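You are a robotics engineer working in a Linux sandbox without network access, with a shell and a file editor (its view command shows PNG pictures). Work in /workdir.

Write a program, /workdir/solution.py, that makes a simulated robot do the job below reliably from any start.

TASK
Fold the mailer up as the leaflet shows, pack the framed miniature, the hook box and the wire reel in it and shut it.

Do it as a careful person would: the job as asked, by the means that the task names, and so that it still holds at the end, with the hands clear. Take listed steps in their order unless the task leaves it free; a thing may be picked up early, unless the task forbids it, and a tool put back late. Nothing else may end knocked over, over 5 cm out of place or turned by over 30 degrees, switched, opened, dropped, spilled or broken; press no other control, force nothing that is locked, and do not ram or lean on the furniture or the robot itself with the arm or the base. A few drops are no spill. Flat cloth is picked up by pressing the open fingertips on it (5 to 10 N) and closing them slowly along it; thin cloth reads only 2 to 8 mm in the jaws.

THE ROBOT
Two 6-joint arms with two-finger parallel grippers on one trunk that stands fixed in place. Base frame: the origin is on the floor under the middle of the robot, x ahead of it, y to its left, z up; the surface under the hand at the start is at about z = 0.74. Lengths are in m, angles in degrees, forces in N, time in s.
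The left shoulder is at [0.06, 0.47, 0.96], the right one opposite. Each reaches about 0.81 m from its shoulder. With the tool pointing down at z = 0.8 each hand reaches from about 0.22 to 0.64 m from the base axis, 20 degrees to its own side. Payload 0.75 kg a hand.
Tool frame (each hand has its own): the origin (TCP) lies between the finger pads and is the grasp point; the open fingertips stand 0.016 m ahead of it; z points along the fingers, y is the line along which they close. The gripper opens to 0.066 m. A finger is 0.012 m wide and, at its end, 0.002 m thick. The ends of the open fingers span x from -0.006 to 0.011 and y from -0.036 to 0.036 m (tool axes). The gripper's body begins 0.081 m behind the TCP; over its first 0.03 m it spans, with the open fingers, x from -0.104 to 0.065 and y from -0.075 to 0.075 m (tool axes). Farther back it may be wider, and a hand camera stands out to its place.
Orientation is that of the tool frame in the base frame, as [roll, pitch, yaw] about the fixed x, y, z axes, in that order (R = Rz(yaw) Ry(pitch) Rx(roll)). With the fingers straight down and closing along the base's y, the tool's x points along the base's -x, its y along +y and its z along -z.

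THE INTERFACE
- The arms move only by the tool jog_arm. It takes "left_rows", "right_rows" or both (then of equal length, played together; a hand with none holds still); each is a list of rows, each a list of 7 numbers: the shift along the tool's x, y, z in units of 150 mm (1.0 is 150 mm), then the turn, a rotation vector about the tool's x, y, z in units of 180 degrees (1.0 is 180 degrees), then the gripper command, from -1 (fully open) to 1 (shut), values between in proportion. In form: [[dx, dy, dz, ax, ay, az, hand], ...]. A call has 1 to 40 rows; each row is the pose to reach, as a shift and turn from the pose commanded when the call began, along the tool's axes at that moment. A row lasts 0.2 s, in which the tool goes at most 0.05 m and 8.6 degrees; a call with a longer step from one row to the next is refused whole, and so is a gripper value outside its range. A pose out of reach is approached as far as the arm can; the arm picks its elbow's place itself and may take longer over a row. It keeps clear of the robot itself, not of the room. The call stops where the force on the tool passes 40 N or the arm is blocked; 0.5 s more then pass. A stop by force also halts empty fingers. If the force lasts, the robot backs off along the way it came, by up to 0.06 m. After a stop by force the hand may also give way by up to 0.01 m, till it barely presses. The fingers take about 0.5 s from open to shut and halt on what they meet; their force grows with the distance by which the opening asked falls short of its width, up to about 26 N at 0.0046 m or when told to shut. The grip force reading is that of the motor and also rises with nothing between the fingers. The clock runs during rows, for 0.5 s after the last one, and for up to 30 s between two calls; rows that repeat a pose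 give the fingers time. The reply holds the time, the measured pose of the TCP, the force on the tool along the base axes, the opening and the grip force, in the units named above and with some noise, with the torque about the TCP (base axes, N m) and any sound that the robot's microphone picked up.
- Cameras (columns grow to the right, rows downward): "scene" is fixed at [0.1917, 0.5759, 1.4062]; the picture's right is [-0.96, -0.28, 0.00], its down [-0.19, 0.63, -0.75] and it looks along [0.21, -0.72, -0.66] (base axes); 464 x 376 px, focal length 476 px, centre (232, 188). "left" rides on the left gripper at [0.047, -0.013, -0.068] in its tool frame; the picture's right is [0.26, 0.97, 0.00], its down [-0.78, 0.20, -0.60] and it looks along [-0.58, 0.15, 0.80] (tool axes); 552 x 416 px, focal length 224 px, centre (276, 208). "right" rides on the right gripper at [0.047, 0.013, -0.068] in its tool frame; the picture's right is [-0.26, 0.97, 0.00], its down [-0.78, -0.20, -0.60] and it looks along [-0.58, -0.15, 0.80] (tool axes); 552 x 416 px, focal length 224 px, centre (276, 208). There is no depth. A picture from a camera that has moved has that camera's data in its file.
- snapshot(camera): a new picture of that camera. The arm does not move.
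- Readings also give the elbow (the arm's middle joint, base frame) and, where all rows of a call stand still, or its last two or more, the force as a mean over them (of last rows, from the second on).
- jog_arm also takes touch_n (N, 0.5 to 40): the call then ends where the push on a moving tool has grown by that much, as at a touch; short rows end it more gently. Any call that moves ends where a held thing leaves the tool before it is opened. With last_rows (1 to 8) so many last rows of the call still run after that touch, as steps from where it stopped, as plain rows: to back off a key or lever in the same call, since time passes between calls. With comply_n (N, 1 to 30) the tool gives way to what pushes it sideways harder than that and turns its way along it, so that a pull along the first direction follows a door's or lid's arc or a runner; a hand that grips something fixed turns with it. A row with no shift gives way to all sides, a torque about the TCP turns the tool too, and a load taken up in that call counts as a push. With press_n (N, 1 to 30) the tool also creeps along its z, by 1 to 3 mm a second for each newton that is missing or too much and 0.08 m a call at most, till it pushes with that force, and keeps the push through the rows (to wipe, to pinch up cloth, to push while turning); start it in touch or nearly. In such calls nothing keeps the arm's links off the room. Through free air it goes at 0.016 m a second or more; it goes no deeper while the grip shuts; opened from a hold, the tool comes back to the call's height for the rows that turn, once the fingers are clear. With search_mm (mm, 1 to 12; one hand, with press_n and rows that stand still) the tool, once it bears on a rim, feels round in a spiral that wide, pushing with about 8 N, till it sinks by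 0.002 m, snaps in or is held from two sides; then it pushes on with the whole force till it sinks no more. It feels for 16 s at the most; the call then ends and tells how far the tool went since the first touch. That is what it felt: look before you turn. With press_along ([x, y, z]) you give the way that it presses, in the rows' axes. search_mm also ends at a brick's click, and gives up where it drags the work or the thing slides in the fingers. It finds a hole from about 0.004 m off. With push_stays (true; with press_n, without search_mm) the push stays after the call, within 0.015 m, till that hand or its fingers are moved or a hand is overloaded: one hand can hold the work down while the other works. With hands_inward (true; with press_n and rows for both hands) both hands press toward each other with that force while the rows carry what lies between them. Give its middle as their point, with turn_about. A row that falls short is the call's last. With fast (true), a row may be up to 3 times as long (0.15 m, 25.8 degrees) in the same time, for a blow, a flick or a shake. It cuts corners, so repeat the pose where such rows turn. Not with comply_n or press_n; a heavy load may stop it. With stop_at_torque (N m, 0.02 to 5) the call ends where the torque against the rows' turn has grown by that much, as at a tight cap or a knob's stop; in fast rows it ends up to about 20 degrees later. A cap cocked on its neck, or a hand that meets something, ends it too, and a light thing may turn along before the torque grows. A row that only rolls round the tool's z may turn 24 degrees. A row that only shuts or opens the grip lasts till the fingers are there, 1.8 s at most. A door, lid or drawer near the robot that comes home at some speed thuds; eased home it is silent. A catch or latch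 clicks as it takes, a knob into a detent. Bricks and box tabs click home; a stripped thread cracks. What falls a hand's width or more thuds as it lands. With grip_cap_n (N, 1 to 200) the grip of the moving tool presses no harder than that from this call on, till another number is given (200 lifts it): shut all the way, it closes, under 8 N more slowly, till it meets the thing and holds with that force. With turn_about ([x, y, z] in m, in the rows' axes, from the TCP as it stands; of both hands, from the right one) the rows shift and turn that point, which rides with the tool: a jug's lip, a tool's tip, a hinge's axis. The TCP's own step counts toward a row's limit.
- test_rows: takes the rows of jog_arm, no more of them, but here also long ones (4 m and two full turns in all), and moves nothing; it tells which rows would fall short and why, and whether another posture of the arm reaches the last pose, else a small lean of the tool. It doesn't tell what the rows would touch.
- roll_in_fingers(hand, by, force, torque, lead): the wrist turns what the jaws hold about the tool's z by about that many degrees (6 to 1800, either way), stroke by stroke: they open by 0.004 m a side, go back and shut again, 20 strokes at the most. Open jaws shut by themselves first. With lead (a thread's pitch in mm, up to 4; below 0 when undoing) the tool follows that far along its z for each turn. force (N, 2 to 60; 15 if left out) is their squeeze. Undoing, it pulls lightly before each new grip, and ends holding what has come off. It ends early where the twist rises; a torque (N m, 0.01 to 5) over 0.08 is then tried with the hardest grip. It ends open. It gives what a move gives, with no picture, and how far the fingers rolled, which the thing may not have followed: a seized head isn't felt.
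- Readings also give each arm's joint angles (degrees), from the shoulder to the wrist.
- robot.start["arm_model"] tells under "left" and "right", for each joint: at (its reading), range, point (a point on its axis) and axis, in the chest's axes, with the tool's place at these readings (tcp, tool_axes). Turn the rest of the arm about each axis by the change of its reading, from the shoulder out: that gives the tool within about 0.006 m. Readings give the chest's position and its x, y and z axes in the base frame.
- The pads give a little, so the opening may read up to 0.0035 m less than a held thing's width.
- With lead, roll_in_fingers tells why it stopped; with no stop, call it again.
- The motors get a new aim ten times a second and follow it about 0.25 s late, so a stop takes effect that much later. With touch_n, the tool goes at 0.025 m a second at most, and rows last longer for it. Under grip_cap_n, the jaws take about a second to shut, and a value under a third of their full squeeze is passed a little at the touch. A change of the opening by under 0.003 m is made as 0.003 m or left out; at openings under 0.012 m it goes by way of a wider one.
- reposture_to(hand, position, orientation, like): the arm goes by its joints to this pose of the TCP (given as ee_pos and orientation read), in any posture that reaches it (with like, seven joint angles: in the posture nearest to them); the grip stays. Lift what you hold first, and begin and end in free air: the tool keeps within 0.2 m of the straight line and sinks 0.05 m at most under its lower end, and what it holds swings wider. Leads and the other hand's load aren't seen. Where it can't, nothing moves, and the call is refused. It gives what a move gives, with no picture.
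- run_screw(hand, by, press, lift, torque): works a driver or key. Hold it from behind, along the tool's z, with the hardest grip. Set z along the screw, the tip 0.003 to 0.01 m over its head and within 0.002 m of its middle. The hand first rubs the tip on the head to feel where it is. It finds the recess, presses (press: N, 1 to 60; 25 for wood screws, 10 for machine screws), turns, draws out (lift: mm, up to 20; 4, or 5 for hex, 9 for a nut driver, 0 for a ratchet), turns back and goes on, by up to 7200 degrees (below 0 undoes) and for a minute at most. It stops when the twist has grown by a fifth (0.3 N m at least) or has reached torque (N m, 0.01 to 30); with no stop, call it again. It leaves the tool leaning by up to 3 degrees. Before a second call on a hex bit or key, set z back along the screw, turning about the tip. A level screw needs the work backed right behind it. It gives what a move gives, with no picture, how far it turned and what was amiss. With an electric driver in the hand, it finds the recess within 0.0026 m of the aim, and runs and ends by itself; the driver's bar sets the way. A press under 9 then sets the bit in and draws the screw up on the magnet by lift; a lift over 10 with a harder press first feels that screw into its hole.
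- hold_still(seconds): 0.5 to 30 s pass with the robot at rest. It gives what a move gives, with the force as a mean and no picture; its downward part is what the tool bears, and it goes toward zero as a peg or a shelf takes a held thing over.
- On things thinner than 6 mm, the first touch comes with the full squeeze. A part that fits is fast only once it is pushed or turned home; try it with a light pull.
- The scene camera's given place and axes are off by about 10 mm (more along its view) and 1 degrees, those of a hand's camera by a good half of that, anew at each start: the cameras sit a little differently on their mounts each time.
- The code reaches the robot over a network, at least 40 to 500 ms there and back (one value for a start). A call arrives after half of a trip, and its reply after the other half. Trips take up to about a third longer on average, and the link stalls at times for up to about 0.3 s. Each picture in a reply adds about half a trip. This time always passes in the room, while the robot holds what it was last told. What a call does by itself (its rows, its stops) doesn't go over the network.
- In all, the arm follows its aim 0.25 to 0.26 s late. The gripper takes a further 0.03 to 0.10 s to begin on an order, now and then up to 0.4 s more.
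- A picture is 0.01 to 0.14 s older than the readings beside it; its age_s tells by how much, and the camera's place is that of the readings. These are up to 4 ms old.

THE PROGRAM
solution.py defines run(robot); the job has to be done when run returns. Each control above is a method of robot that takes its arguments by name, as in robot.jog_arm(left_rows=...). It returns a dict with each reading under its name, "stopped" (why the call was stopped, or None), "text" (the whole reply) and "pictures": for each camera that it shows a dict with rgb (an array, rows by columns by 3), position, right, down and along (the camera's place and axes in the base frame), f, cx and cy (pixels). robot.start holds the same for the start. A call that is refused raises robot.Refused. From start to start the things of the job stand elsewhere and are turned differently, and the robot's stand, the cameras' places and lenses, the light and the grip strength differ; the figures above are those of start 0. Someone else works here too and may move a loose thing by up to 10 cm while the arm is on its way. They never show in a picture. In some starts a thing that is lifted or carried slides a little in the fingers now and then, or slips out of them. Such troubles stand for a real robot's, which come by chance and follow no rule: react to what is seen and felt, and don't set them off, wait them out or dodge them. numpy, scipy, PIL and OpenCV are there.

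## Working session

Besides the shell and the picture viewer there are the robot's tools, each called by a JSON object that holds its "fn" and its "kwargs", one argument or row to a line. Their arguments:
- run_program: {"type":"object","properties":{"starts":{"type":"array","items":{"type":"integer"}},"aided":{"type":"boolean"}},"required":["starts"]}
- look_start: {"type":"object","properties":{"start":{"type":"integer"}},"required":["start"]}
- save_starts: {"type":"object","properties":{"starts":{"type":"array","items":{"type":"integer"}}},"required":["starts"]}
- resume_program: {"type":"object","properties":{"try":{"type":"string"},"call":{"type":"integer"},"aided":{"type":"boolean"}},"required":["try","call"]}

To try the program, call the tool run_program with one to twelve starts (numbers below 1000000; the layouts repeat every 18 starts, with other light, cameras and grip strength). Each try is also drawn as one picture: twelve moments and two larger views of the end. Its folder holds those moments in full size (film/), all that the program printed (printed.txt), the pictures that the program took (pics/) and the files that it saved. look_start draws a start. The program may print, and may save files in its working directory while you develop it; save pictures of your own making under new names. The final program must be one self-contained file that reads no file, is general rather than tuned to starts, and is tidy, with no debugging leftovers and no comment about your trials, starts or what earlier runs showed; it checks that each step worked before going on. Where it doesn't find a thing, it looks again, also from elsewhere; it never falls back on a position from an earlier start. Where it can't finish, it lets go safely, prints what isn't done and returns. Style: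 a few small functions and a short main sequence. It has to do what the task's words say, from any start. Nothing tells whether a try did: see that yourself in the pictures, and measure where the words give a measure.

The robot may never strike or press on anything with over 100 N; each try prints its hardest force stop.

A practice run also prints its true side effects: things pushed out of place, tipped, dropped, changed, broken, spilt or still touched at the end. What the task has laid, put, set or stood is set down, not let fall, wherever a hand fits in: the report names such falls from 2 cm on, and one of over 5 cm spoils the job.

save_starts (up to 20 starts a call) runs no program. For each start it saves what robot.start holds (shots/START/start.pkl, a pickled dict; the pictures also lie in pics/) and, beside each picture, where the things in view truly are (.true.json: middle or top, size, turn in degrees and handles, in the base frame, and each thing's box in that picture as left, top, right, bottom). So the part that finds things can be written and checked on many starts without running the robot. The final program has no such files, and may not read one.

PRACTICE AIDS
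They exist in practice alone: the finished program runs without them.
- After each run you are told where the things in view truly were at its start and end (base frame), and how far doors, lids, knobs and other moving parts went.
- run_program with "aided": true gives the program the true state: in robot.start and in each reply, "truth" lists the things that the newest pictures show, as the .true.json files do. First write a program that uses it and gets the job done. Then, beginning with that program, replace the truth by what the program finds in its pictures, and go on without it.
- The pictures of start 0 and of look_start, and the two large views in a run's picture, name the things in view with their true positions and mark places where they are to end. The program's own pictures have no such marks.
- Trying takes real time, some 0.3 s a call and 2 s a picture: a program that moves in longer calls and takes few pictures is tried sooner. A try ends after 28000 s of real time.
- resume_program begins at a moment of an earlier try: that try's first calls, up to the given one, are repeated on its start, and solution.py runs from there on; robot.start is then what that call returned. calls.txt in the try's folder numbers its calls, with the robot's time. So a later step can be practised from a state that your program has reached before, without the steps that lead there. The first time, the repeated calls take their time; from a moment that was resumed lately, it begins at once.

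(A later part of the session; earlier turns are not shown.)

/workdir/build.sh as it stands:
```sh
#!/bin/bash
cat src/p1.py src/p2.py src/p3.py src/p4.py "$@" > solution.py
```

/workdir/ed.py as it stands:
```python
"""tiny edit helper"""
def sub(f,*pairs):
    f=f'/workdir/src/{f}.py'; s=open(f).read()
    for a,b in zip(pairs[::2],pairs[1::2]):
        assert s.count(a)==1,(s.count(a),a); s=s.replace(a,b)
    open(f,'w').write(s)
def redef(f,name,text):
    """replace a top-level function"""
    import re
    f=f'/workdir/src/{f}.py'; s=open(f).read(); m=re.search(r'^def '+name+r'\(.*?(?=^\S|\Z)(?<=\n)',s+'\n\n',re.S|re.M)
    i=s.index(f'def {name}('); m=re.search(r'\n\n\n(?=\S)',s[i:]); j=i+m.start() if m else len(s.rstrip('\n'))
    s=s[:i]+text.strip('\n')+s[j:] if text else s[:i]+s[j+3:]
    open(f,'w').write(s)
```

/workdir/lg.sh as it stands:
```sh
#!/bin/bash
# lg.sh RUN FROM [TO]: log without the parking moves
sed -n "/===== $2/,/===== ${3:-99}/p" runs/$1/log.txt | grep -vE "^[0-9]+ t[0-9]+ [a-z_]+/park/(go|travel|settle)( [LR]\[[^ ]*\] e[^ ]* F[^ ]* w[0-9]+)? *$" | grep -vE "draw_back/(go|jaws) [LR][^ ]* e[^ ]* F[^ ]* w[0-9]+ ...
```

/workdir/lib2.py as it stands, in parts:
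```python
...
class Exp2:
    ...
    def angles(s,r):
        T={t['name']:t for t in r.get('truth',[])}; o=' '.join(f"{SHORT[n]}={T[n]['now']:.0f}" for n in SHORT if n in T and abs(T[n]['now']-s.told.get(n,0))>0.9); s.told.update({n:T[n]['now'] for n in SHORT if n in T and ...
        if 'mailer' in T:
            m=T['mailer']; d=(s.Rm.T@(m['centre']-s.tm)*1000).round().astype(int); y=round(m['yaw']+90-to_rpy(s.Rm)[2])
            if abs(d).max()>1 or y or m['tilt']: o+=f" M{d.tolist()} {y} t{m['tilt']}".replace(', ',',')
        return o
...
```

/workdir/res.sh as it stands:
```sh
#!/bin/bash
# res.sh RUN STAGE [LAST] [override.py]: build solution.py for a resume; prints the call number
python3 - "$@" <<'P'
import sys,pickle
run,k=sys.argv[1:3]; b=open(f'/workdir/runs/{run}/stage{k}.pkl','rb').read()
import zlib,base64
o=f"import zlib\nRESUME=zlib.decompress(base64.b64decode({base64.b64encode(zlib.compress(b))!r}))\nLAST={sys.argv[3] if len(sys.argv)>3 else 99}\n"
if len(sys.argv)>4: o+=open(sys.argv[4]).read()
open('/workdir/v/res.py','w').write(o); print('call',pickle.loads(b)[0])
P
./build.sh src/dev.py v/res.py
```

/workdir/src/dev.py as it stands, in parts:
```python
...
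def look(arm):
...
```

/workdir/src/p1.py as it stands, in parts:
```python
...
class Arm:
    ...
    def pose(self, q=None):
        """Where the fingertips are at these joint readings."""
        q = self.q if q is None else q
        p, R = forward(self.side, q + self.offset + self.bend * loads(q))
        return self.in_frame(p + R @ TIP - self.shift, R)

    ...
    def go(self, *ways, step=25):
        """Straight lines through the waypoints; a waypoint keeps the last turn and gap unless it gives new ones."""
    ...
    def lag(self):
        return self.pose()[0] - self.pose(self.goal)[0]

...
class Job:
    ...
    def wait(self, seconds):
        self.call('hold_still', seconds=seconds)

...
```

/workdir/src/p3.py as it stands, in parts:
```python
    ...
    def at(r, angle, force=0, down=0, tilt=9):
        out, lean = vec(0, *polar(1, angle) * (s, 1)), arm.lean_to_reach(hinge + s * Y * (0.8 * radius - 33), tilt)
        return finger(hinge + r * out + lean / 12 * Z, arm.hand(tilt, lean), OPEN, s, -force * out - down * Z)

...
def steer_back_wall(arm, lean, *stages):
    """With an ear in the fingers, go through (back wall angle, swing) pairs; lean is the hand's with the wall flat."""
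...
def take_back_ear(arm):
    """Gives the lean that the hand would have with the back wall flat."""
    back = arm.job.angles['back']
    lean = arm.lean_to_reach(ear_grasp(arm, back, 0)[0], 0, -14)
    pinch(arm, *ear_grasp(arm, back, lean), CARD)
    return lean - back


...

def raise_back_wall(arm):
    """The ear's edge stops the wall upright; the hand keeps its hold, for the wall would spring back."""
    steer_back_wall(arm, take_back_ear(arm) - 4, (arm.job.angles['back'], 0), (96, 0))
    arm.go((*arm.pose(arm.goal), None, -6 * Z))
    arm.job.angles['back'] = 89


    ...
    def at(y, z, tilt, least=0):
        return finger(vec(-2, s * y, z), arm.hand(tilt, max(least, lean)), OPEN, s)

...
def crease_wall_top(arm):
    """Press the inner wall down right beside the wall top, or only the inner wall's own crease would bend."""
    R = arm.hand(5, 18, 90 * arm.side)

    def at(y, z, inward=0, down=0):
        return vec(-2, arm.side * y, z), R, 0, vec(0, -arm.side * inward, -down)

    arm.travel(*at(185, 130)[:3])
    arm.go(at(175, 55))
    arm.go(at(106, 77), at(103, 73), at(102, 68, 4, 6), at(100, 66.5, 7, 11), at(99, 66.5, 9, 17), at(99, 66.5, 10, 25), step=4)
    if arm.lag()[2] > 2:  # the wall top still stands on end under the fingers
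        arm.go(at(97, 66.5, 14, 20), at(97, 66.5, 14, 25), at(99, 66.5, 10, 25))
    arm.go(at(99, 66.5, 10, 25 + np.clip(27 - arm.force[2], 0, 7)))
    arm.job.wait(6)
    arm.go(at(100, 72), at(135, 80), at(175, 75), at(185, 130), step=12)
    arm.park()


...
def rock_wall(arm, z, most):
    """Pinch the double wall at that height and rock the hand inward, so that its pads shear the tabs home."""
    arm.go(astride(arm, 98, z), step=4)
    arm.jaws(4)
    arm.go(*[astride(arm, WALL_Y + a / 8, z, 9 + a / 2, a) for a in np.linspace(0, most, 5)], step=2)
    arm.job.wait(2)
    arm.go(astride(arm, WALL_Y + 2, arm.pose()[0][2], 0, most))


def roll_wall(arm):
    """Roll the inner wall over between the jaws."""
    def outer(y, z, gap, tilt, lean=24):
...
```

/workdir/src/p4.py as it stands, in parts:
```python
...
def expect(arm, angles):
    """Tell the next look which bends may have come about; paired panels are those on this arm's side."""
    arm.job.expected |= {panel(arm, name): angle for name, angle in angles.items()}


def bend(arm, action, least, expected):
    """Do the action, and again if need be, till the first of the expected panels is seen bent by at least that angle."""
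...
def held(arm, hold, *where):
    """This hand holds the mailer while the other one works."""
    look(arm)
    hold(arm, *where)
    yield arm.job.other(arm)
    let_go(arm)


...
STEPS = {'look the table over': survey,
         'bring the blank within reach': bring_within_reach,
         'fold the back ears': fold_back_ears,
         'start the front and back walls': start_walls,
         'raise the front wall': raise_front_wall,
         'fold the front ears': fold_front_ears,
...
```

```bash
cd /workdir; W=200 ./lg.sh 071_start159 6 8 | grep -vE "rock_wall/(wait|jaws)|roll_wall/jaws" | sed -n '18,60p' | cut -c1-170
```

```text
379 crease_wall_top/go L[-3,177,52] e[-1,2,-3] F[1,0,2] w0 Lo=46 Li=40
380 crease_wall_top/go L[5,102,70] e[7,3,4] F[3,7,33] w0 Lt=22 Lo=91 Lfe=97 Lbe=114 Lw=-3 Rbe=93 M[2,-3,2,1,0]
381 crease_wall_top/go L[0,99,69] e[2,0,3] F[5,3,17] w0 Lt=57 Li=37 Lfe=95 Lbe=109
382 crease_wall_top/go L[0,98,68] e[2,-1,2] F[2,8,30] w0 Lt=61 Lfe=93 Lbe=102
383 crease_wall_top/wait L[0,99,67] e[2,0,1] F[1,7,32] w0 R[31,-103,25] e[0,-2,-2] F[1,-1,10] w2 Lt=72 Li=34 Lfe=90 Lbe=93
384 crease_wall_top/go L[-3,185,129] e[-1,0,-1] F[0,-1,-3] w0 Lt=40 Li=38 Lw=-1
388 more_views/snap 
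# look err [0.2 1.4 0. ] 
389 roll_wall/travel L[-6,209,117] e[-2,0,-4] F[0,1,2] w66 
390 roll_wall/go L[-7,205,53] e[-2,1,-4] F[0,-1,2] w66 Lo=51
391 roll_wall/go L[-1,87,20] e[1,-1,0] F[-3,5,4] w34 Lt=67 Lo=90 Li=86
392 roll_wall/go L[-3,90,19] e[-1,-1,-2] F[2,-6,-3] w34 Li=89
394 roll_wall/go L[-4,94,22] e[-2,-1,-2] F[2,-6,-3] w26 Li=95 Lbe=91
396 rock_wall/go L[-5,98,44] e[-3,0,-4] F[2,-4,-3] w16 Lt=63
398 rock_wall/go L[-5,101,42] e[-3,0,-6] F[-1,2,14] w12 
400 rock_wall/go L[-4,101,44] e[-2,-1,2] F[-3,6,0] w12 
402 rock_wall/go L[-4,99,46] e[-2,1,-7] F[-1,2,-1] w14 !stopped in row 3 (left hand): the held thing left the tool; the commanded pose is now the measured one Li=112
403 recover/go R[31,-103,25] e[0,-3,-2] F[1,-2,9] w2 
404 rock_wall/go L[-4,98,49] e[-2,0,-4] F[2,-7,-3] w14 Li=108
406 rock_wall/go L[-5,101,45] e[-3,-1,-8] F[-1,2,14] w13 
408 rock_wall/go L[-3,101,47] e[-1,-1,1] F[-1,3,1] w13 
410 rock_wall/go L[-5,97,49] e[-3,-1,-2] F[3,-7,-3] w15 Li=106
412 rock_wall/go L[-5,100,46] e[-3,-2,-5] F[-1,3,17] w14 
414 rock_wall/go L[-4,100,49] e[-2,-2,3] F[1,-3,1] w14 
417 draw_back/jaws L[-3,98,50] e[-1,-4,4] F[0,0,-1] w50 Lt=52 Lo=88 Li=96
418 draw_back/go L[-31,79,104] e[0,1,-1] F[0,1,-3] w50 Lt=40 Li=71 Lfe=85
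422 more_views/snap 
# look err [-1.   1.5  0.7] 
424 roll_wall/go L[-6,207,53] e[-2,3,-4] F[1,0,2] w66 Lo=52
425 roll_wall/go L[7,78,54] e[9,-10,34] F[-12,18,29] w39 Lt=24 Lo=91 Li=94 Lfe=125 Lbe=123 M[13,-7,-3,1,0]
426 roll_wall/go L[7,79,54] e[9,-12,33] F[-1,1,18] w38 Lt=22 Li=97 Lfe=122 Lbe=115
428 recover/go R[35,-107,24] e[4,-8,-3] F[-2,-4,12] w2 Li=112 M[14,-5,-2,1,0]
430 roll_wall/go L[-4,93,23] e[-2,-2,-1] F[3,-7,-3] w25 Li=119
432 rock_wall/go L[-7,97,44] e[-5,-1,-4] F[2,-7,-4] w13 Li=121 M[13,-2,-3,3,1]
434 rock_wall/go L[-8,101,39] e[-6,0,-9] F[-3,4,13] w13 Lt=60 Li=119 M[12,-2,-2,1,0]
436 rock_wall/go L[-5,101,41] e[-3,0,3] F[-5,6,1] w13 M[14,-2,-3,3,1]
438 rock_wall/go L[-5,98,49] e[-3,0,-4] F[3,-6,-3] w15 Lt=54 Li=111
440 rock_wall/go L[-4,101,46] e[-2,-1,-7] F[0,2,13] w12 Lt=60 Li=119 M[14,-2,-3,1,0]
442 rock_wall/go L[-4,101,49] e[-2,-1,3] F[-4,7,1] w12 M[14,-2,-3,3,1]
444 rock_wall/go L[-2,98,50] e[0,0,-1] F[0,2,0] w15 !stopped in row 5 (left hand): the held thing left the tool; the commanded pose is now the measured one Li=111 Rbe=89
445 recover/go R[34,-105,24] e[3,-6,-3] F[3,0,9] w2 
446 rock_wall/go L[-2,98,50] e[0,0,-1] F[4,-6,-2] w15 M[15,-2,-4,1,0]
448 rock_wall/go L[-3,102,47] e[-1,-1,-4] F[-3,4,20] w14 Lt=60 Li=119
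```

```bash
cd /workdir && python3 - <<'E'
from ed import *
sub('p3','''    if arm.lag()[2] > 2:  # the wall top still stands on end under the fingers
        arm.go(at(97, 66.5, 14, 20), at(97, 66.5, 14, 25), at(99, 66.5, 10, 25))
    arm.go(at(99, 66.5, 10, 25 + np.clip(27 - arm.force[2], 0, 7)))
''','''    arm.job.wait(2)
    # Eased, the fingers slide on to the wall top's inner edge, where they have the most leverage.
    arm.go(at(99, 67, 6, 10), at(98, 69, 3, 2), step=4)
    arm.go(at(97, 67, 4, 8), at(97, 66.5, 6, 25), step=4)
    arm.go(at(97, 66.5, 6, 25 + np.clip(27 - arm.force[2], 0, 7)))
''')
E
cat > v/o1.py <<'E'
TRIES=1
def left_only(job):
    expect(job.right, {'back': 46})
    with held(job.right, raise_back_wall) as arm:
        loose = {'outer wall': 51, 'wall top': 45, 'inner wall': 40}
        bend(arm, raise_side_wall, 30, {'outer wall': 44, 'wall top': 6, 'inner wall': 38})
        expect(arm, loose); crease_wall_top(arm); look(arm); job.heard=''
        roll_wall(arm)
STEPS['roll the side walls over']=left_only
E
./res.sh 069_start159 6 6 v/o1.py
```

```text
call 358
```

{"fn": "resume_program", "kwargs": {
  "try": "069_start159",
  "call": 358,
  "aided": true
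}}

```text
start 159: the program ran to its end; ended at 899 s after 72 calls; force stops 0; side effects: none; picture: runs/072_start159/film.png
truly, at the start (base frame, m): mailer middle [0.335, -0.147, 0.741], turned -87.0 degrees; framed miniature middle [0.483, 0.092, 0.748], turned -121.0 degrees; mailer inside top [0.339, -0.147, 0.743], turned -87.0 degrees; hook box middle [0.387, -0.427, 0.748], turned 168.0 degrees; wire reel middle [0.491, -0.365, 0.748], turned -72.0 degrees; mailer left wall top middle [0.327, 0.022, 0.741], turned to 0.0 degrees (shut 90.0, open 0.0); mailer left outer wall middle [0.329, -0.012, 0.741], turned to -0.0 degrees (shut 90.0, open 0.0); mailer left inner wall middle [0.325, 0.057, 0.741], turned to 0.0 degrees (shut 90.0, open 0.0); mailer left front ear middle [0.245, -0.028, 0.741], turned to -0.0 degrees (shut 90.0, open 0.0); mailer left back ear middle [0.413, -0.02, 0.741], turned to 0.0 degrees (shut 90.0, open 0.0); mailer front wall middle [0.25, -0.151, 0.741], turned to 0.0 degrees (shut 90.0, open 0.0); mailer back wall middle [0.421, -0.143, 0.741], turned to -0.0 degrees (shut 90.0, open 0.0); mailer left lid wing middle [0.499, -0.024, 0.741], turned to 0.0 degrees (shut 90.0, open 0.0); mailer right inner wall middle [0.345, -0.351, 0.741], turned to 0.0 degrees (shut 90.0, open 0.0); mailer right wall top middle [0.343, -0.317, 0.741], turned to 0.0 degrees (shut 90.0, open 0.0); mailer lid middle [0.504, -0.139, 0.741], turned to -0.0 degrees (shut 90.0, open 0.0)
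truly, at the end (base frame, m): mailer middle [0.374, -0.056, 0.741], turned -93.0 degrees; framed miniature middle [0.489, 0.092, 0.748], turned -116.0 degrees; mailer inside top [0.378, -0.056, 0.743], turned -93.0 degrees; hook box middle [0.387, -0.427, 0.748], turned 168.0 degrees; wire reel middle [0.491, -0.365, 0.748], turned -72.0 degrees; mailer left wall top middle [0.38, 0.086, 0.794], turned to 43.4 degrees (shut 90.0, open 0.0); mailer left inner wall middle [0.379, 0.057, 0.807], turned to 66.9 degrees (shut 90.0, open 0.0); mailer right inner wall middle [0.365, -0.257, 0.755], turned to 25.2 degrees (shut 90.0, open 0.0); mailer left front ear middle [0.344, 0.047, 0.775], turned to 85.2 degrees (shut 90.0, open 0.0); mailer left outer wall middle [0.379, 0.067, 0.766], turned to 51.4 degrees (shut 90.0, open 0.0); mailer right front ear middle [0.335, -0.154, 0.775], turned to 89.4 degrees (shut 90.0, open 0.0); mailer right wall top middle [0.366, -0.226, 0.742], turned to -0.1 degrees (shut 90.0, open 0.0); mailer right outer wall middle [0.368, -0.191, 0.742], turned to 0.2 degrees (shut 90.0, open 0.0); mailer left back ear middle [0.437, 0.041, 0.78], turned to 91.3 degrees (shut 90.0, open 0.0); mailer right back ear middle [0.428, -0.158, 0.78], turned to 90.7 degrees (shut 90.0, open 0.0); mailer left lid wing middle [0.515, 0.053, 0.823], turned to -0.7 degrees (shut 90.0, open 0.0)
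truly, parts that move: mailer left wall top turns from 90 (shut) to 0 (open) degrees: 0 at the start, 0 to 76.1 on the way, 43.4 at the end; mailer left outer wall turns from 90 (shut) to 0 (open) degrees: -0 at the start, -0 to 90.6 on the way, 51.4 at the end; mailer left inner wall turns from 90 (shut) to 0 (open) degrees: 0 at the start, 0 to 114.6 on the way, 66.9 at the end; mailer left front ear turns from 90 (shut) to 0 (open) degrees: -0 at the start, -0 to 92.4 on the way, 85.2 at the end; mailer left back ear turns from 90 (shut) to 0 (open) degrees: 0 at the start, 0 to 99.4 on the way, 91.3 at the end; mailer front wall turns from 90 (shut) to 0 (open) degrees: 0 at the start, 0 to 82.8 on the way, 82 at the end; mailer back wall turns from 90 (shut) to 0 (open) degrees: -0 at the start, -0 to 91.7 on the way, 44.8 at the end; mailer left lid wing turns from 90 (shut) to 0 (open) degrees: 0 at the start, -2.8 to 0 on the way, -0.7 at the end
```

```bash
cd /workdir; W=200 ./lg.sh 072_start159 6 8 | grep -vE "rock_wall/(wait)" | sed -n '18,56p' | cut -c1-170
```

```text
380 crease_wall_top/go L[-3,177,55] e[-1,2,0] F[0,0,2] w0 Lo=46 Li=40
381 crease_wall_top/go L[2,95,69] e[4,-4,2] F[8,1,22] w0 Lt=62 Lo=91 Li=37 Lfe=92 Lbe=99 Lw=-3
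382 crease_wall_top/wait L[2,95,69] e[4,-4,2] F[8,2,22] w0 R[32,-102,25] e[0,-2,-2] F[2,-1,10] w2 Lt=65 Lfe=90 Lbe=93
383 crease_wall_top/go L[1,97,72] e[3,-1,3] F[1,-2,-1] w0 Lt=47 M[5,0,0,1,0]
384 crease_wall_top/go L[0,94,69] e[2,-3,2] F[7,-2,24] w0 Lt=70
385 crease_wall_top/go L[0,94,68] e[2,-3,2] F[7,-4,26] w0 
386 crease_wall_top/wait L[-1,95,68] e[1,-2,1] F[6,0,28] w0 R[32,-102,25] e[0,-2,-2] F[1,-1,10] w2 Lt=76 Lo=89
387 crease_wall_top/go L[-2,184,131] e[0,-1,1] F[0,-2,-4] w0 Lt=43
391 more_views/snap 
# look err [-0.7  1.   0.6] 
393 roll_wall/go L[-5,206,56] e[-1,2,-1] F[2,-1,2] w66 Lo=51
394 roll_wall/go L[-1,87,22] e[1,-1,2] F[-2,5,2] w34 Lt=68 Lo=90 Li=85 Lw=-1
395 roll_wall/go L[-2,90,20] e[0,-1,-1] F[4,-7,-3] w34 Li=88
396 roll_wall/jaws L[-2,91,20] e[0,0,-1] F[2,-5,-1] w25 Li=93
397 roll_wall/go L[-4,94,24] e[-2,-1,0] F[2,-4,-3] w25 Lt=71
398 roll_wall/jaws L[-1,97,24] e[1,2,0] F[-1,-1,1] w15 !stopped in row 1 (left hand): the held thing left the tool; the commanded pose is now the measured one Lt=68 Li=10
399 recover/go R[32,-104,25] e[0,-3,-2] F[-1,1,9] w2 
400 roll_wall/jaws L[-2,96,23] e[0,1,-1] F[-1,5,1] w15 
401 rock_wall/go L[-4,97,45] e[-2,-1,-3] F[3,-7,-4] w15 Lt=64 Rbe=89 M[8,-1,-2,2,0]
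402 rock_wall/jaws L[-4,99,45] e[-2,1,-3] F[2,-5,-5] w8 Lt=69 Li=111
403 rock_wall/go L[-5,100,42] e[-3,-2,-6] F[0,2,14] w12 Lt=74 Li=106
405 rock_wall/go L[-4,99,46] e[-2,-2,4] F[-3,4,1] w12 Lt=72 Li=108
406 roll_wall/jaws L[-1,98,47] e[1,-3,5] F[0,2,1] w16 Lt=67
407 rock_wall/go L[-5,97,50] e[-3,-1,-3] F[4,-7,-4] w16 Lt=64 Li=99
408 rock_wall/jaws L[-4,98,50] e[-2,0,-3] F[1,-5,-4] w8 Lt=66 Li=114
409 rock_wall/go L[-5,99,47] e[-3,-3,-6] F[1,0,16] w12 Lt=73 Li=107
411 rock_wall/go L[-4,99,49] e[-2,-2,2] F[-2,3,0] w12 
412 roll_wall/jaws L[-3,98,50] e[-1,-4,3] F[0,1,0] w16 Lt=65 Lbe=92 M[9,-3,-2,2,0]
413 rock_wall/go L[-4,98,50] e[-2,0,-1] F[-2,2,1] w15 !stopped in row 4 (left hand): the held thing left the tool; the commanded pose is now the measured one Li=102 Lbe=9
414 recover/go R[33,-104,25] e[0,-3,-3] F[1,-1,8] w2 
415 rock_wall/go L[-3,97,50] e[-1,-1,-1] F[3,-6,-1] w15 Lt=62
416 rock_wall/jaws L[-3,99,49] e[-1,1,-2] F[2,-5,0] w8 Lt=65 Li=115
417 rock_wall/go L[-3,100,47] e[-1,-2,-4] F[-1,1,18] w14 Lt=72 Li=108
419 rock_wall/go L[-3,100,49] e[-1,-2,2] F[-1,1,1] w14 
420 roll_wall/jaws L[-2,99,51] e[0,-3,4] F[-2,4,-1] w16 Lt=66 Li=110 Lbe=92
422 draw_back/jaws L[-1,98,51] e[1,-4,4] F[2,-4,-1] w50 Lt=56 Lo=87 Li=89
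423 draw_back/go L[-28,77,105] e[2,-1,-1] F[0,1,-2] w50 Lt=44 Li=67 Lfe=85
426 draw_back/go R[33,-101,27] e[1,1,0] F[2,1,-2] w2 Rbe=91 M[6,0,0,3,2]
427 draw_back/jaws R[34,-101,28] e[1,1,1] F[0,-1,-2] w34 back=45 M[3,1,0,1,0]
```

```bash
cd /workdir && for d in runs/06[569]_start*; do r=${d#runs/}; echo -n "$r: "; sed -n '/===== 6/,/===== 7/p' $d/log.txt | awk '/raise_back_wall\/steer/||/crease_wall_top.* L\[/||/roll_wall\/go L/ {for(i=1;i<=NF;i++) if($i ~ /^(back|Lw|Lt|lid)=/) printf "%s ", $i} /roll_wall\/jaws L/{exit}'; echo; done | cut -c1-150
```

```text
065_start108: back=89 Lt=84 Lt=86 Lt=50 Lt=89 
065_start109: back=88 Lt=88 Lt=91 Lt=52 Lt=90 
065_start113: back=89 Lt=84 Lt=88 Lt=51 Lt=87 
065_start115: back=88 Lt=81 Lt=85 Lt=49 back=90 Lt=82 
065_start117: back=88 Lt=86 Lt=89 Lt=52 Lt=85 
065_start118: back=87 Lt=83 Lt=88 Lt=50 Lt=84 
065_start120: back=88 Lt=84 Lt=86 Lt=50 Lt=90 
065_start122: back=90 Lt=84 Lt=90 Lt=51 lid=-2 Lt=83 
065_start124: back=88 Lt=84 Lt=87 Lt=50 Lt=88 
065_start36: back=87 Lt=83 Lt=85 Lt=49 back=89 Lt=84 
065_start4: back=92 Lt=53 Lt=76 Lt=43 Lt=70 
065_start8: back=89 Lt=84 Lt=49 Lt=90 
066_start110: back=89 Lt=37 Lt=82 Lt=84 Lt=90 Lt=52 Lt=91 
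066_start111: 
066_start114: back=88 Lt=80 Lt=84 Lt=90 Lt=52 Lt=86 
066_start119: back=88 Lt=85 Lt=88 Lt=51 Lt=93 
066_start121: back=86 Lt=76 Lt=82 Lt=90 Lt=52 Lt=84 
066_start122: back=90 Lt=44 Lt=90 Lt=92 Lt=99 Lt=57 Lt=92 
066_start123: back=89 Lt=87 Lt=89 Lt=92 Lt=54 Lt=90 
066_start125: back=90 Lt=80 Lt=84 Lt=90 Lt=52 Lt=85 
066_start134: back=88 Lt=82 Lt=85 Lt=90 Lt=52 Lt=87 
066_start142: back=89 Lt=82 Lt=84 Lt=89 Lt=51 Lt=86 
066_start36: back=88 Lt=83 Lt=85 Lt=49 Lt=83 
066_start4: back=90 Lt=86 Lt=90 Lt=92 Lt=53 Lt=92 
069_start111: back=89 Lt=84 Lt=50 Lt=88 
069_start143: back=89 Lt=85 Lt=50 Lt=90 
069_start144: back=89 Lt=82 Lt=84 Lt=50 Lt=89 
069_start145: back=89 Lt=40 Lt=83 Lt=85 Lt=88 Lt=51 Lt=92 
069_start149: back=88 Lt=84 Lt=87 Lt=50 back=90 Lt=86 
069_start150: back=87 Lt=83 Lt=85 Lt=49 Lt=92 
069_start151: back=89 Lt=84 Lt=86 Lt=50 Lt=91 
069_start153: back=81 Lt=80 Lt=47 back=83 Lt=88 
069_start154: back=86 Lt=82 Lt=87 Lt=50 Lt=84 
069_start156: back=88 Lt=83 Lt=84 Lt=87 Lt=50 Lt=90 
069_start158: back=90 Lt=30 Lt=84 Lt=86 Lt=92 Lt=53 Lt=89 
069_start159: back=90 Lt=23 Lw=-2 Lt=25 Lt=66 Lt=64 back=89 Lt=47 
```

```bash
cd /workdir && python3 - <<'E'
from ed import *
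sub('p3','''    arm.job.wait(2)
    # Eased, the fingers slide on to the wall top's inner edge, where they have the most leverage.
    arm.go(at(99, 67, 6, 10), at(98, 69, 3, 2), step=4)
    arm.go(at(97, 67, 4, 8), at(97, 66.5, 6, 25), step=4)
    arm.go(at(97, 66.5, 6, 25 + np.clip(27 - arm.force[2], 0, 7)))
''','''    arm.go(at(99, 66.5, 10, 25 + np.clip(27 - arm.force[2], 0, 7)))
''')
redef('p3','raise_back_wall','''def raise_back_wall(arm):
    """Hold the wall just short of upright, for it would spring back, and past upright it is in the side wall's way."""
    steer_back_wall(arm, take_back_ear(arm) - 4, (arm.job.angles['back'], 0), (91, 0))
    arm.go((*arm.pose(arm.goal), None, -6 * Z))
    arm.job.angles['back'] = 86
''')
E
diff src/p3.py src_066b/p3.py; ./res.sh 069_start159 6 6 v/o1.py
```

```text
237,238c237,238
<     """Hold the wall just short of upright, for it would spring back, and past upright it is in the side wall's way."""
<     steer_back_wall(arm, take_back_ear(arm) - 4, (arm.job.angles['back'], 0), (91, 0))
---
>     """The ear's edge stops the wall upright; the hand keeps its hold, for the wall would spring back."""
>     steer_back_wall(arm, take_back_ear(arm) - 4, (arm.job.angles['back'], 0), (96, 0))
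240c240
<     arm.job.angles['back'] = 86
---
>     arm.job.angles['back'] = 89
call 358
```

{"fn": "resume_program", "kwargs": {
  "try": "069_start159",
  "call": 358,
  "aided": true
}}

```text
start 159: the program ran to its end; ended at 861 s after 55 calls; force stops 0; side effects: none; picture: runs/073_start159/film.png
truly, at the start (base frame, m): mailer middle [0.335, -0.147, 0.741], turned -87.0 degrees; framed miniature middle [0.483, 0.092, 0.748], turned -121.0 degrees; mailer inside top [0.339, -0.147, 0.743], turned -87.0 degrees; hook box middle [0.387, -0.427, 0.748], turned 168.0 degrees; wire reel middle [0.491, -0.365, 0.748], turned -72.0 degrees; mailer left wall top middle [0.327, 0.022, 0.741], turned to 0.0 degrees (shut 90.0, open 0.0); mailer left outer wall middle [0.329, -0.012, 0.741], turned to -0.0 degrees (shut 90.0, open 0.0); mailer left inner wall middle [0.325, 0.057, 0.741], turned to 0.0 degrees (shut 90.0, open 0.0); mailer left front ear middle [0.245, -0.028, 0.741], turned to -0.0 degrees (shut 90.0, open 0.0); mailer left back ear middle [0.413, -0.02, 0.741], turned to 0.0 degrees (shut 90.0, open 0.0); mailer front wall middle [0.25, -0.151, 0.741], turned to 0.0 degrees (shut 90.0, open 0.0); mailer back wall middle [0.421, -0.143, 0.741], turned to -0.0 degrees (shut 90.0, open 0.0); mailer left lid wing middle [0.499, -0.024, 0.741], turned to 0.0 degrees (shut 90.0, open 0.0); mailer right inner wall middle [0.345, -0.351, 0.741], turned to 0.0 degrees (shut 90.0, open 0.0); mailer right wall top middle [0.343, -0.317, 0.741], turned to 0.0 degrees (shut 90.0, open 0.0); mailer lid middle [0.504, -0.139, 0.741], turned to -0.0 degrees (shut 90.0, open 0.0)
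truly, at the end (base frame, m): mailer middle [0.385, -0.054, 0.741], turned -97.0 degrees; framed miniature middle [0.489, 0.092, 0.748], turned -117.0 degrees; mailer inside top [0.389, -0.055, 0.743], turned -97.0 degrees; hook box middle [0.387, -0.427, 0.748], turned 168.0 degrees; wire reel middle [0.491, -0.365, 0.748], turned -72.0 degrees; mailer right lid wing middle [0.431, -0.176, 0.857], turned to -0.0 degrees (shut 90.0, open 0.0); mailer left lid wing middle [0.46, 0.052, 0.857], turned to -0.0 degrees (shut 90.0, open 0.0); mailer left wall top middle [0.398, 0.045, 0.805], turned to 79.2 degrees (shut 90.0, open 0.0); mailer right inner wall middle [0.36, -0.254, 0.755], turned to 25.2 degrees (shut 90.0, open 0.0); mailer left front ear middle [0.367, 0.049, 0.773], turned to 89.5 degrees (shut 90.0, open 0.0); mailer right front ear middle [0.342, -0.15, 0.773], turned to 89.4 degrees (shut 90.0, open 0.0); mailer left outer wall middle [0.398, 0.048, 0.773], turned to 89.6 degrees (shut 90.0, open 0.0); mailer left inner wall middle [0.398, 0.041, 0.775], turned to 100.0 degrees (shut 90.0, open 0.0); mailer right wall top middle [0.364, -0.223, 0.742], turned to -0.0 degrees (shut 90.0, open 0.0); mailer right back ear middle [0.404, -0.159, 0.773], turned to 86.3 degrees (shut 90.0, open 0.0); mailer right outer wall middle [0.368, -0.188, 0.742], turned to 0.4 degrees (shut 90.0, open 0.0)
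truly, parts that move: mailer left wall top turns from 90 (shut) to 0 (open) degrees: 0 at the start, 0 to 87.8 on the way, 79.2 at the end; mailer left outer wall turns from 90 (shut) to 0 (open) degrees: -0 at the start, -0 to 90.7 on the way, 89.6 at the end; mailer left inner wall turns from 90 (shut) to 0 (open) degrees: 0 at the start, 0 to 110.5 on the way, 100 at the end; mailer left front ear turns from 90 (shut) to 0 (open) degrees: -0 at the start, -0 to 93.6 on the way, 89.5 at the end; mailer left back ear turns from 90 (shut) to 0 (open) degrees: 0 at the start, 0 to 99.7 on the way, 89.5 at the end; mailer front wall turns from 90 (shut) to 0 (open) degrees: 0 at the start, 0 to 87.7 on the way, 87.7 at the end; mailer back wall turns from 90 (shut) to 0 (open) degrees: -0 at the start, -0 to 87.1 on the way, 87.1 at the end; mailer left lid wing turns from 90 (shut) to 0 (open) degrees: 0 at the start, 0 to 0 on the way, -0 at the end
```

```bash
cd /workdir; W=200 ./lg.sh 073_start159 6 8 | grep -vE "rock_wall/(wait)" | sed -n '3,46p' | cut -c1-170
```

```text
360 more_views/snap 
# look err [0.1 0.1 0.4] 
362 pinch/go R[60,-101,35] e[0,-1,-3] F[0,0,1] w37 M[5,0,-1,3,1]
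363 pinch/jaws R[60,-101,34] e[0,-1,-4] F[0,-1,1] w10 
364 pinch/jaws R[60,-101,34] e[0,-1,-4] F[0,0,4] w2 
365 steer_back_wall/go R[31,-101,28] e[1,-1,-2] F[0,1,3] w2 back=86 M[4,1,-2,1,0] F[108,155,-115,8,0]
366 raise_back_wall/go R[31,-101,28] e[1,-1,-2] F[3,1,9] w2 
368 more_views/snap 
# look err [-0.5  1.3  0.3] 
370 raise_side_wall/go L[-7,215,18] e[-5,0,-1] F[-4,3,5] w66 
371 raise_side_wall/go L[0,50,85] e[2,1,1] F[-2,6,2] w66 Lt=14 Lo=82 Li=68
372 raise_side_wall/wait R[34,-103,27] e[1,-2,-2] F[1,0,10] w2 
373 raise_side_wall/go L[-1,148,138] e[1,1,-2] F[1,0,-3] w66 Lt=4 Li=37
378 more_views/snap 
# look err [-0.6  0.7  0. ] 
380 crease_wall_top/go L[-2,177,54] e[0,2,-1] F[1,-1,2] w0 Lo=46
381 crease_wall_top/go L[0,95,67] e[2,-4,0] F[9,-1,22] w0 Lt=82 Lo=91 Lfe=94 Lbe=100
382 crease_wall_top/go L[0,95,67] e[2,-4,0] F[8,0,25] w0 Lt=83 Lbe=96
383 crease_wall_top/wait L[0,95,67] e[2,-4,0] F[7,0,25] w0 R[34,-102,27] e[0,-2,-2] F[1,-1,10] w2 Lt=85 Lbe=93
384 crease_wall_top/go L[-2,184,131] e[0,-1,1] F[0,-1,-3] w0 Lt=49
388 more_views/snap 
# look err [-0.6  1.7  0.5] 
389 roll_wall/travel L[-8,211,117] e[-3,2,-4] F[-2,0,2] w66 
390 roll_wall/go L[-5,203,56] e[0,-1,-1] F[0,0,2] w66 Lo=51 Lfe=90
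391 roll_wall/go L[0,87,22] e[2,-1,2] F[-3,5,4] w34 Lt=85 Lo=90 Li=68
392 roll_wall/go L[-2,90,21] e[0,-1,0] F[3,-6,-3] w34 Li=71
393 roll_wall/jaws L[-2,91,21] e[0,0,0] F[2,-4,1] w25 Lt=88 Li=74 Lbe=89
394 roll_wall/go L[-3,93,23] e[-1,-2,-1] F[3,-7,-4] w25 
395 roll_wall/jaws L[-2,95,24] e[0,0,0] F[1,-3,-1] w18 Lt=80 Li=88
396 rock_wall/go L[-3,101,39] e[-1,3,-9] F[0,0,0] w15 !stopped in row 6 (left hand): the held thing left the tool; the commanded pose is now the measured one Lt=70 Li=107
397 recover/go R[34,-103,27] e[-1,-1,-2] F[-1,-3,11] w2 
398 rock_wall/go L[-4,101,44] e[-2,3,-4] F[0,0,-3] w15 
399 rock_wall/jaws L[-4,101,44] e[-2,3,-4] F[1,-3,0] w9 Li=110 M[6,0,-1,2,0]
400 rock_wall/go L[-4,101,42] e[-2,0,-6] F[-1,4,15] w13 !heard: click, click Lt=80 Li=101
402 rock_wall/go L[-3,101,44] e[-1,-1,2] F[0,1,1] w12 
407 park/travel L[-56,199,172] e[-1,-1,-3] F[4,-3,0] w66 front=88 lid=-2
409 draw_back/go R[35,-103,28] e[1,-1,-1] F[0,2,-3] w2 M[9,-1,-2,2,0]
410 draw_back/jaws R[34,-102,29] e[0,0,-1] F[0,0,-2] w34 Rbe=86 M[13,2,-4,1,0]
# state Lt=79 Lo=90 Li=100 Lfe=90 Lbe=90 front=88 back=87 Ri=25 lid=-1 Rbe=86 Rfe=89 spot [372.  -55.7  -3.4] cpu 2
```

```bash
cd /workdir && rm -rf src_074 && cp -r src src_074 && ./build.sh src/dev.py && OMP_NUM_THREADS=1 python3 dry.py 0 14 2>&1 | tail -3; ./build.sh src/dev.py; grep -c "" solution.py
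```

```text
   P fold_back_ears/fold_back_ear -1 -17 
   P fold_back_ears/fold_back_ear/over_bend -1 1 
   P start_walls/bend_back_wall/steer_back_wall -1 -2
1767
```

{"fn": "run_program", "kwargs": {
  "starts": [160,161,162,163,164,165,167,170,172,174,175,177],
  "aided": true
}}

```text
start 160: the program ran to its end; ended at 1620 s after 805 calls; force stops 0; side effects: none; picture: runs/074_start160/film.png
truly, at the start (base frame, m): mailer middle [0.339, -0.097, 0.741], turned -80.0 degrees; framed miniature middle [0.595, 0.259, 0.748], turned -6.0 degrees; mailer inside top [0.343, -0.096, 0.743], turned -80.0 degrees; hook box middle [0.519, -0.293, 0.748], turned 111.0 degrees; wire reel middle [0.62, -0.37, 0.748], turned -152.0 degrees; mailer left wall top middle [0.309, 0.07, 0.741], turned to 0.0 degrees (shut 90.0, open 0.0); mailer left outer wall middle [0.315, 0.036, 0.741], turned to -0.0 degrees (shut 90.0, open 0.0); mailer left inner wall middle [0.303, 0.104, 0.741], turned to 0.0 degrees (shut 90.0, open 0.0); mailer left back ear middle [0.4, 0.04, 0.741], turned to 0.0 degrees (shut 90.0, open 0.0); mailer left front ear middle [0.235, 0.01, 0.741], turned to -0.0 degrees (shut 90.0, open 0.0); mailer left lid wing middle [0.486, 0.046, 0.741], turned to 0.0 degrees (shut 90.0, open 0.0); mailer back wall middle [0.423, -0.082, 0.741], turned to -0.0 degrees (shut 90.0, open 0.0); mailer front wall middle [0.255, -0.112, 0.741], turned to -0.0 degrees (shut 90.0, open 0.0); mailer lid middle [0.506, -0.067, 0.741], turned to -0.0 degrees (shut 90.0, open 0.0); mailer right inner wall middle [0.375, -0.298, 0.741], turned to 0.0 degrees (shut 90.0, open 0.0); mailer right wall top middle [0.369, -0.264, 0.741], turned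 to 0.0 degrees (shut 90.0, open 0.0)
truly, at the end (base frame, m): mailer middle [0.365, -0.012, 0.741], turned -90.0 degrees; framed miniature middle [0.372, 0.024, 0.751], turned 0.0 degrees; mailer inside top [0.369, -0.012, 0.743], turned -90.0 degrees; hook box middle [0.396, -0.048, 0.751], turned -89.0 degrees; wire reel middle [0.352, -0.051, 0.751], turned -150.0 degrees; mailer right wall top middle [0.365, -0.112, 0.805], turned to 80.3 degrees (shut 90.0, open 0.0); mailer left wall top middle [0.364, 0.088, 0.805], turned to 84.1 degrees (shut 90.0, open 0.0); mailer right outer wall middle [0.365, -0.116, 0.773], turned to 89.6 degrees (shut 90.0, open 0.0); mailer left outer wall middle [0.364, 0.091, 0.773], turned to 89.6 degrees (shut 90.0, open 0.0); mailer right inner wall middle [0.365, -0.108, 0.775], turned to 98.9 degrees (shut 90.0, open 0.0); mailer right lid wing middle [0.366, -0.101, 0.779], turned to 97.3 degrees (shut 90.0, open 0.0); mailer left inner wall middle [0.364, 0.084, 0.774], turned to 95.2 degrees (shut 90.0, open 0.0); mailer left lid wing middle [0.366, 0.077, 0.779], turned to 97.0 degrees (shut 90.0, open 0.0); mailer right back ear middle [0.395, -0.112, 0.771], turned to 89.5 degrees (shut 90.0, open 0.0); mailer lid middle [0.365, -0.012, 0.802], turned to 91.5 degrees (shut 90.0, open 0.0); mailer front wall middle [0.31, -0.012, 0.773], turned to 89.3 degrees (shut 90.0, open 0.0)
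truly, parts that move: mailer left wall top turns from 90 (shut) to 0 (open) degrees: 0 at the start, 0 to 86.7 on the way, 84.1 at the end; mailer left outer wall turns from 90 (shut) to 0 (open) degrees: -0 at the start, -0 to 91.3 on the way, 89.6 at the end; mailer left inner wall turns from 90 (shut) to 0 (open) degrees: 0 at the start, 0 to 106.9 on the way, 95.2 at the end; mailer left back ear turns from 90 (shut) to 0 (open) degrees: 0 at the start, 0 to 154.8 on the way, 89.5 at the end; mailer left front ear turns from 90 (shut) to 0 (open) degrees: -0 at the start, -12.9 to 149.3 on the way, 89.5 at the end; mailer left lid wing turns from 90 (shut) to 0 (open) degrees: 0 at the start, -0.3 to 164.8 on the way, 97 at the end; mailer back wall turns from 90 (shut) to 0 (open) degrees: -0 at the start, -0 to 91.8 on the way, 91 at the end; mailer front wall turns from 90 (shut) to 0 (open) degrees: -0 at the start, -0 to 141.1 on the way, 89.3 at the end
the framed miniature is not in the fingers

start 161: the program ran to its end; ended at 1640 s after 779 calls; force stops 0; side effects: none; picture: runs/074_start161/film.png
truly, at the start (base frame, m): mailer middle [0.344, -0.122, 0.741], turned -89.0 degrees; framed miniature middle [0.445, 0.293, 0.748], turned 122.0 degrees; mailer inside top [0.348, -0.122, 0.743], turned -89.0 degrees; hook box middle [0.68, -0.395, 0.748], turned -20.0 degrees; wire reel middle [0.645, -0.297, 0.748], turned -63.0 degrees; mailer left wall top middle [0.343, 0.048, 0.741], turned to 0.0 degrees (shut 90.0, open 0.0); mailer left inner wall middle [0.342, 0.082, 0.741], turned to 0.0 degrees (shut 90.0, open 0.0); mailer left outer wall middle [0.343, 0.013, 0.741], turned to -0.0 degrees (shut 90.0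, open 0.0); mailer left back ear middle [0.427, 0.002, 0.741], turned to 0.0 degrees (shut 90.0, open 0.0); mailer left front ear middle [0.259, 0.001, 0.741], turned to -0.0 degrees (shut 90.0, open 0.0); mailer right inner wall middle [0.346, -0.326, 0.741], turned to 0.0 degrees (shut 90.0, open 0.0); mailer right wall top middle [0.346, -0.292, 0.741], turned to 0.0 degrees (shut 90.0, open 0.0); mailer left lid wing middle [0.513, -0.005, 0.741], turned to 0.0 degrees (shut 90.0, open 0.0); mailer right outer wall middle [0.345, -0.257, 0.741], turned to -0.0 degrees (shut 90.0, open 0.0); mailer right back ear middle [0.429, -0.245, 0.741], turned to 0.0 degrees (shut 90.0, open 0.0); mailer back wall middle [0.43, -0.121, 0.741], turned to -0.0 degrees (shut 90.0, open 0.0)
truly, at the end (base frame, m): mailer middle [0.368, -0.012, 0.741], turned -90.0 degrees; framed miniature middle [0.367, 0.022, 0.751], turned -1.0 degrees; mailer inside top [0.372, -0.012, 0.743], turned -90.0 degrees; hook box middle [0.398, -0.047, 0.751], turned -89.0 degrees; wire reel middle [0.353, -0.051, 0.751], turned -63.0 degrees; mailer right wall top middle [0.368, -0.112, 0.805], turned to 83.3 degrees (shut 90.0, open 0.0); mailer left wall top middle [0.367, 0.089, 0.805], turned to 85.2 degrees (shut 90.0, open 0.0); mailer right outer wall middle [0.368, -0.115, 0.773], turned to 89.6 degrees (shut 90.0, open 0.0); mailer left outer wall middle [0.367, 0.092, 0.773], turned to 89.6 degrees (shut 90.0, open 0.0); mailer right inner wall middle [0.368, -0.108, 0.774], turned to 96.0 degrees (shut 90.0, open 0.0); mailer right lid wing middle [0.369, -0.101, 0.779], turned to 97.5 degrees (shut 90.0, open 0.0); mailer left inner wall middle [0.367, 0.085, 0.774], turned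 to 94.1 degrees (shut 90.0, open 0.0); mailer left lid wing middle [0.368, 0.077, 0.779], turned to 97.9 degrees (shut 90.0, open 0.0); mailer lid middle [0.368, -0.012, 0.802], turned to 91.5 degrees (shut 90.0, open 0.0); mailer front wall middle [0.313, -0.012, 0.773], turned to 89.3 degrees (shut 90.0, open 0.0); mailer tuck flap middle [0.316, -0.012, 0.772], turned to 88.1 degrees (shut 90.0, open 0.0)
truly, parts that move: mailer left wall top turns from 90 (shut) to 0 (open) degrees: 0 at the start, 0 to 90.5 on the way, 85.2 at the end; mailer left inner wall turns from 90 (shut) to 0 (open) degrees: 0 at the start, 0 to 112.6 on the way, 94.1 at the end; mailer left outer wall turns from 90 (shut) to 0 (open) degrees: -0 at the start, -0.1 to 90.7 on the way, 89.6 at the end; mailer left back ear turns from 90 (shut) to 0 (open) degrees: 0 at the start, 0 to 155.8 on the way, 89.5 at the end; mailer left front ear turns from 90 (shut) to 0 (open) degrees: -0 at the start, -16.9 to 148.8 on the way, 89.5 at the end; mailer right inner wall turns from 90 (shut) to 0 (open) degrees: 0 at the start, 0 to 111.1 on the way, 96 at the end; mailer right wall top turns from 90 (shut) to 0 (open) degrees: 0 at the start, -0.1 to 87.1 on the way, 83.3 at the end; mailer left lid wing turns from 90 (shut) to 0 (open) degrees: 0 at the start, -1.4 to 166.2 on the way, 97.9 at the end

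start 162: the program ran to its end; ended at 1522 s after 781 calls; force stops 0; side effects: none; picture: runs/074_start162/film.png
truly, at the start (base frame, m): mailer middle [0.347, -0.091, 0.741], turned -91.0 degrees; framed miniature middle [0.506, 0.205, 0.748], turned 32.0 degrees; mailer inside top [0.351, -0.091, 0.743], turned -91.0 degrees; hook box middle [0.554, -0.313, 0.748], turned -148.0 degrees; wire reel middle [0.465, -0.297, 0.748], turned 95.0 degrees; mailer right wall top middle [0.343, -0.261, 0.741], turned to 0.0 degrees (shut 90.0, open 0.0); mailer right outer wall middle [0.343, -0.226, 0.741], turned to -0.0 degrees (shut 90.0, open 0.0); mailer right inner wall middle [0.342, -0.295, 0.741], turned to 0.0 degrees (shut 90.0, open 0.0); mailer right front ear middle [0.26, -0.213, 0.741], turned to -0.0 degrees (shut 90.0, open 0.0); mailer left front ear middle [0.265, 0.035, 0.741], turned to -0.0 degrees (shut 90.0, open 0.0); mailer right back ear middle [0.428, -0.216, 0.741], turned to 0.0 degrees (shut 90.0, open 0.0); mailer left outer wall middle [0.35, 0.044, 0.741], turned to -0.0 degrees (shut 90.0, open 0.0); mailer left wall top middle [0.35, 0.079, 0.741], turned to 0.0 degrees (shut 90.0, open 0.0); mailer left inner wall middle [0.351, 0.113, 0.741], turned to 0.0 degrees (shut 90.0, open 0.0); mailer front wall middle [0.261, -0.089, 0.741], turned to 0.0 degrees (shut 90.0, open 0.0); mailer left back ear middle [0.433, 0.031, 0.741], turned to 0.0 degrees (shut 90.0, open 0.0)
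truly, at the end (base frame, m): hook box middle [0.403, -0.158, 0.748], turned -89.0 degrees; mailer right wall top middle [0.323, 0.072, 0.805], turned to 84.4 degrees (shut 90.0, open 0.0); mailer left wall top middle [0.319, 0.272, 0.805], turned to 83.5 degrees (shut 90.0, open 0.0); mailer right front ear middle [0.292, 0.071, 0.772], turned to 89.5 degrees (shut 90.0, open 0.0); mailer left front ear middle [0.288, 0.272, 0.772], turned to 89.5 degrees (shut 90.0, open 0.0); mailer right outer wall middle [0.323, 0.069, 0.773], turned to 89.6 degrees (shut 90.0, open 0.0); mailer left outer wall middle [0.319, 0.276, 0.773], turned to 89.6 degrees (shut 90.0, open 0.0); mailer right lid wing middle [0.324, 0.08, 0.779], turned to 89.2 degrees (shut 90.0, open 0.0); mailer right inner wall middle [0.323, 0.076, 0.774], turned to 94.9 degrees (shut 90.0, open 0.0); mailer left inner wall middle [0.319, 0.268, 0.774], turned to 95.8 degrees (shut 90.0, open 0.0); mailer left lid wing middle [0.32, 0.261, 0.779], turned to 97.3 degrees (shut 90.0, open 0.0); mailer lid middle [0.321, 0.172, 0.802], turned to 91.5 degrees (shut 90.0, open 0.0); mailer front wall middle [0.267, 0.171, 0.773], turned to 89.3 degrees (shut 90.0, open 0.0); mailer tuck flap middle [0.27, 0.171, 0.772], turned to 88.1 degrees (shut 90.0, open 0.0); mailer back wall middle [0.374, 0.173, 0.773], turned to 91.0 degrees (shut 90.0, open 0.0)
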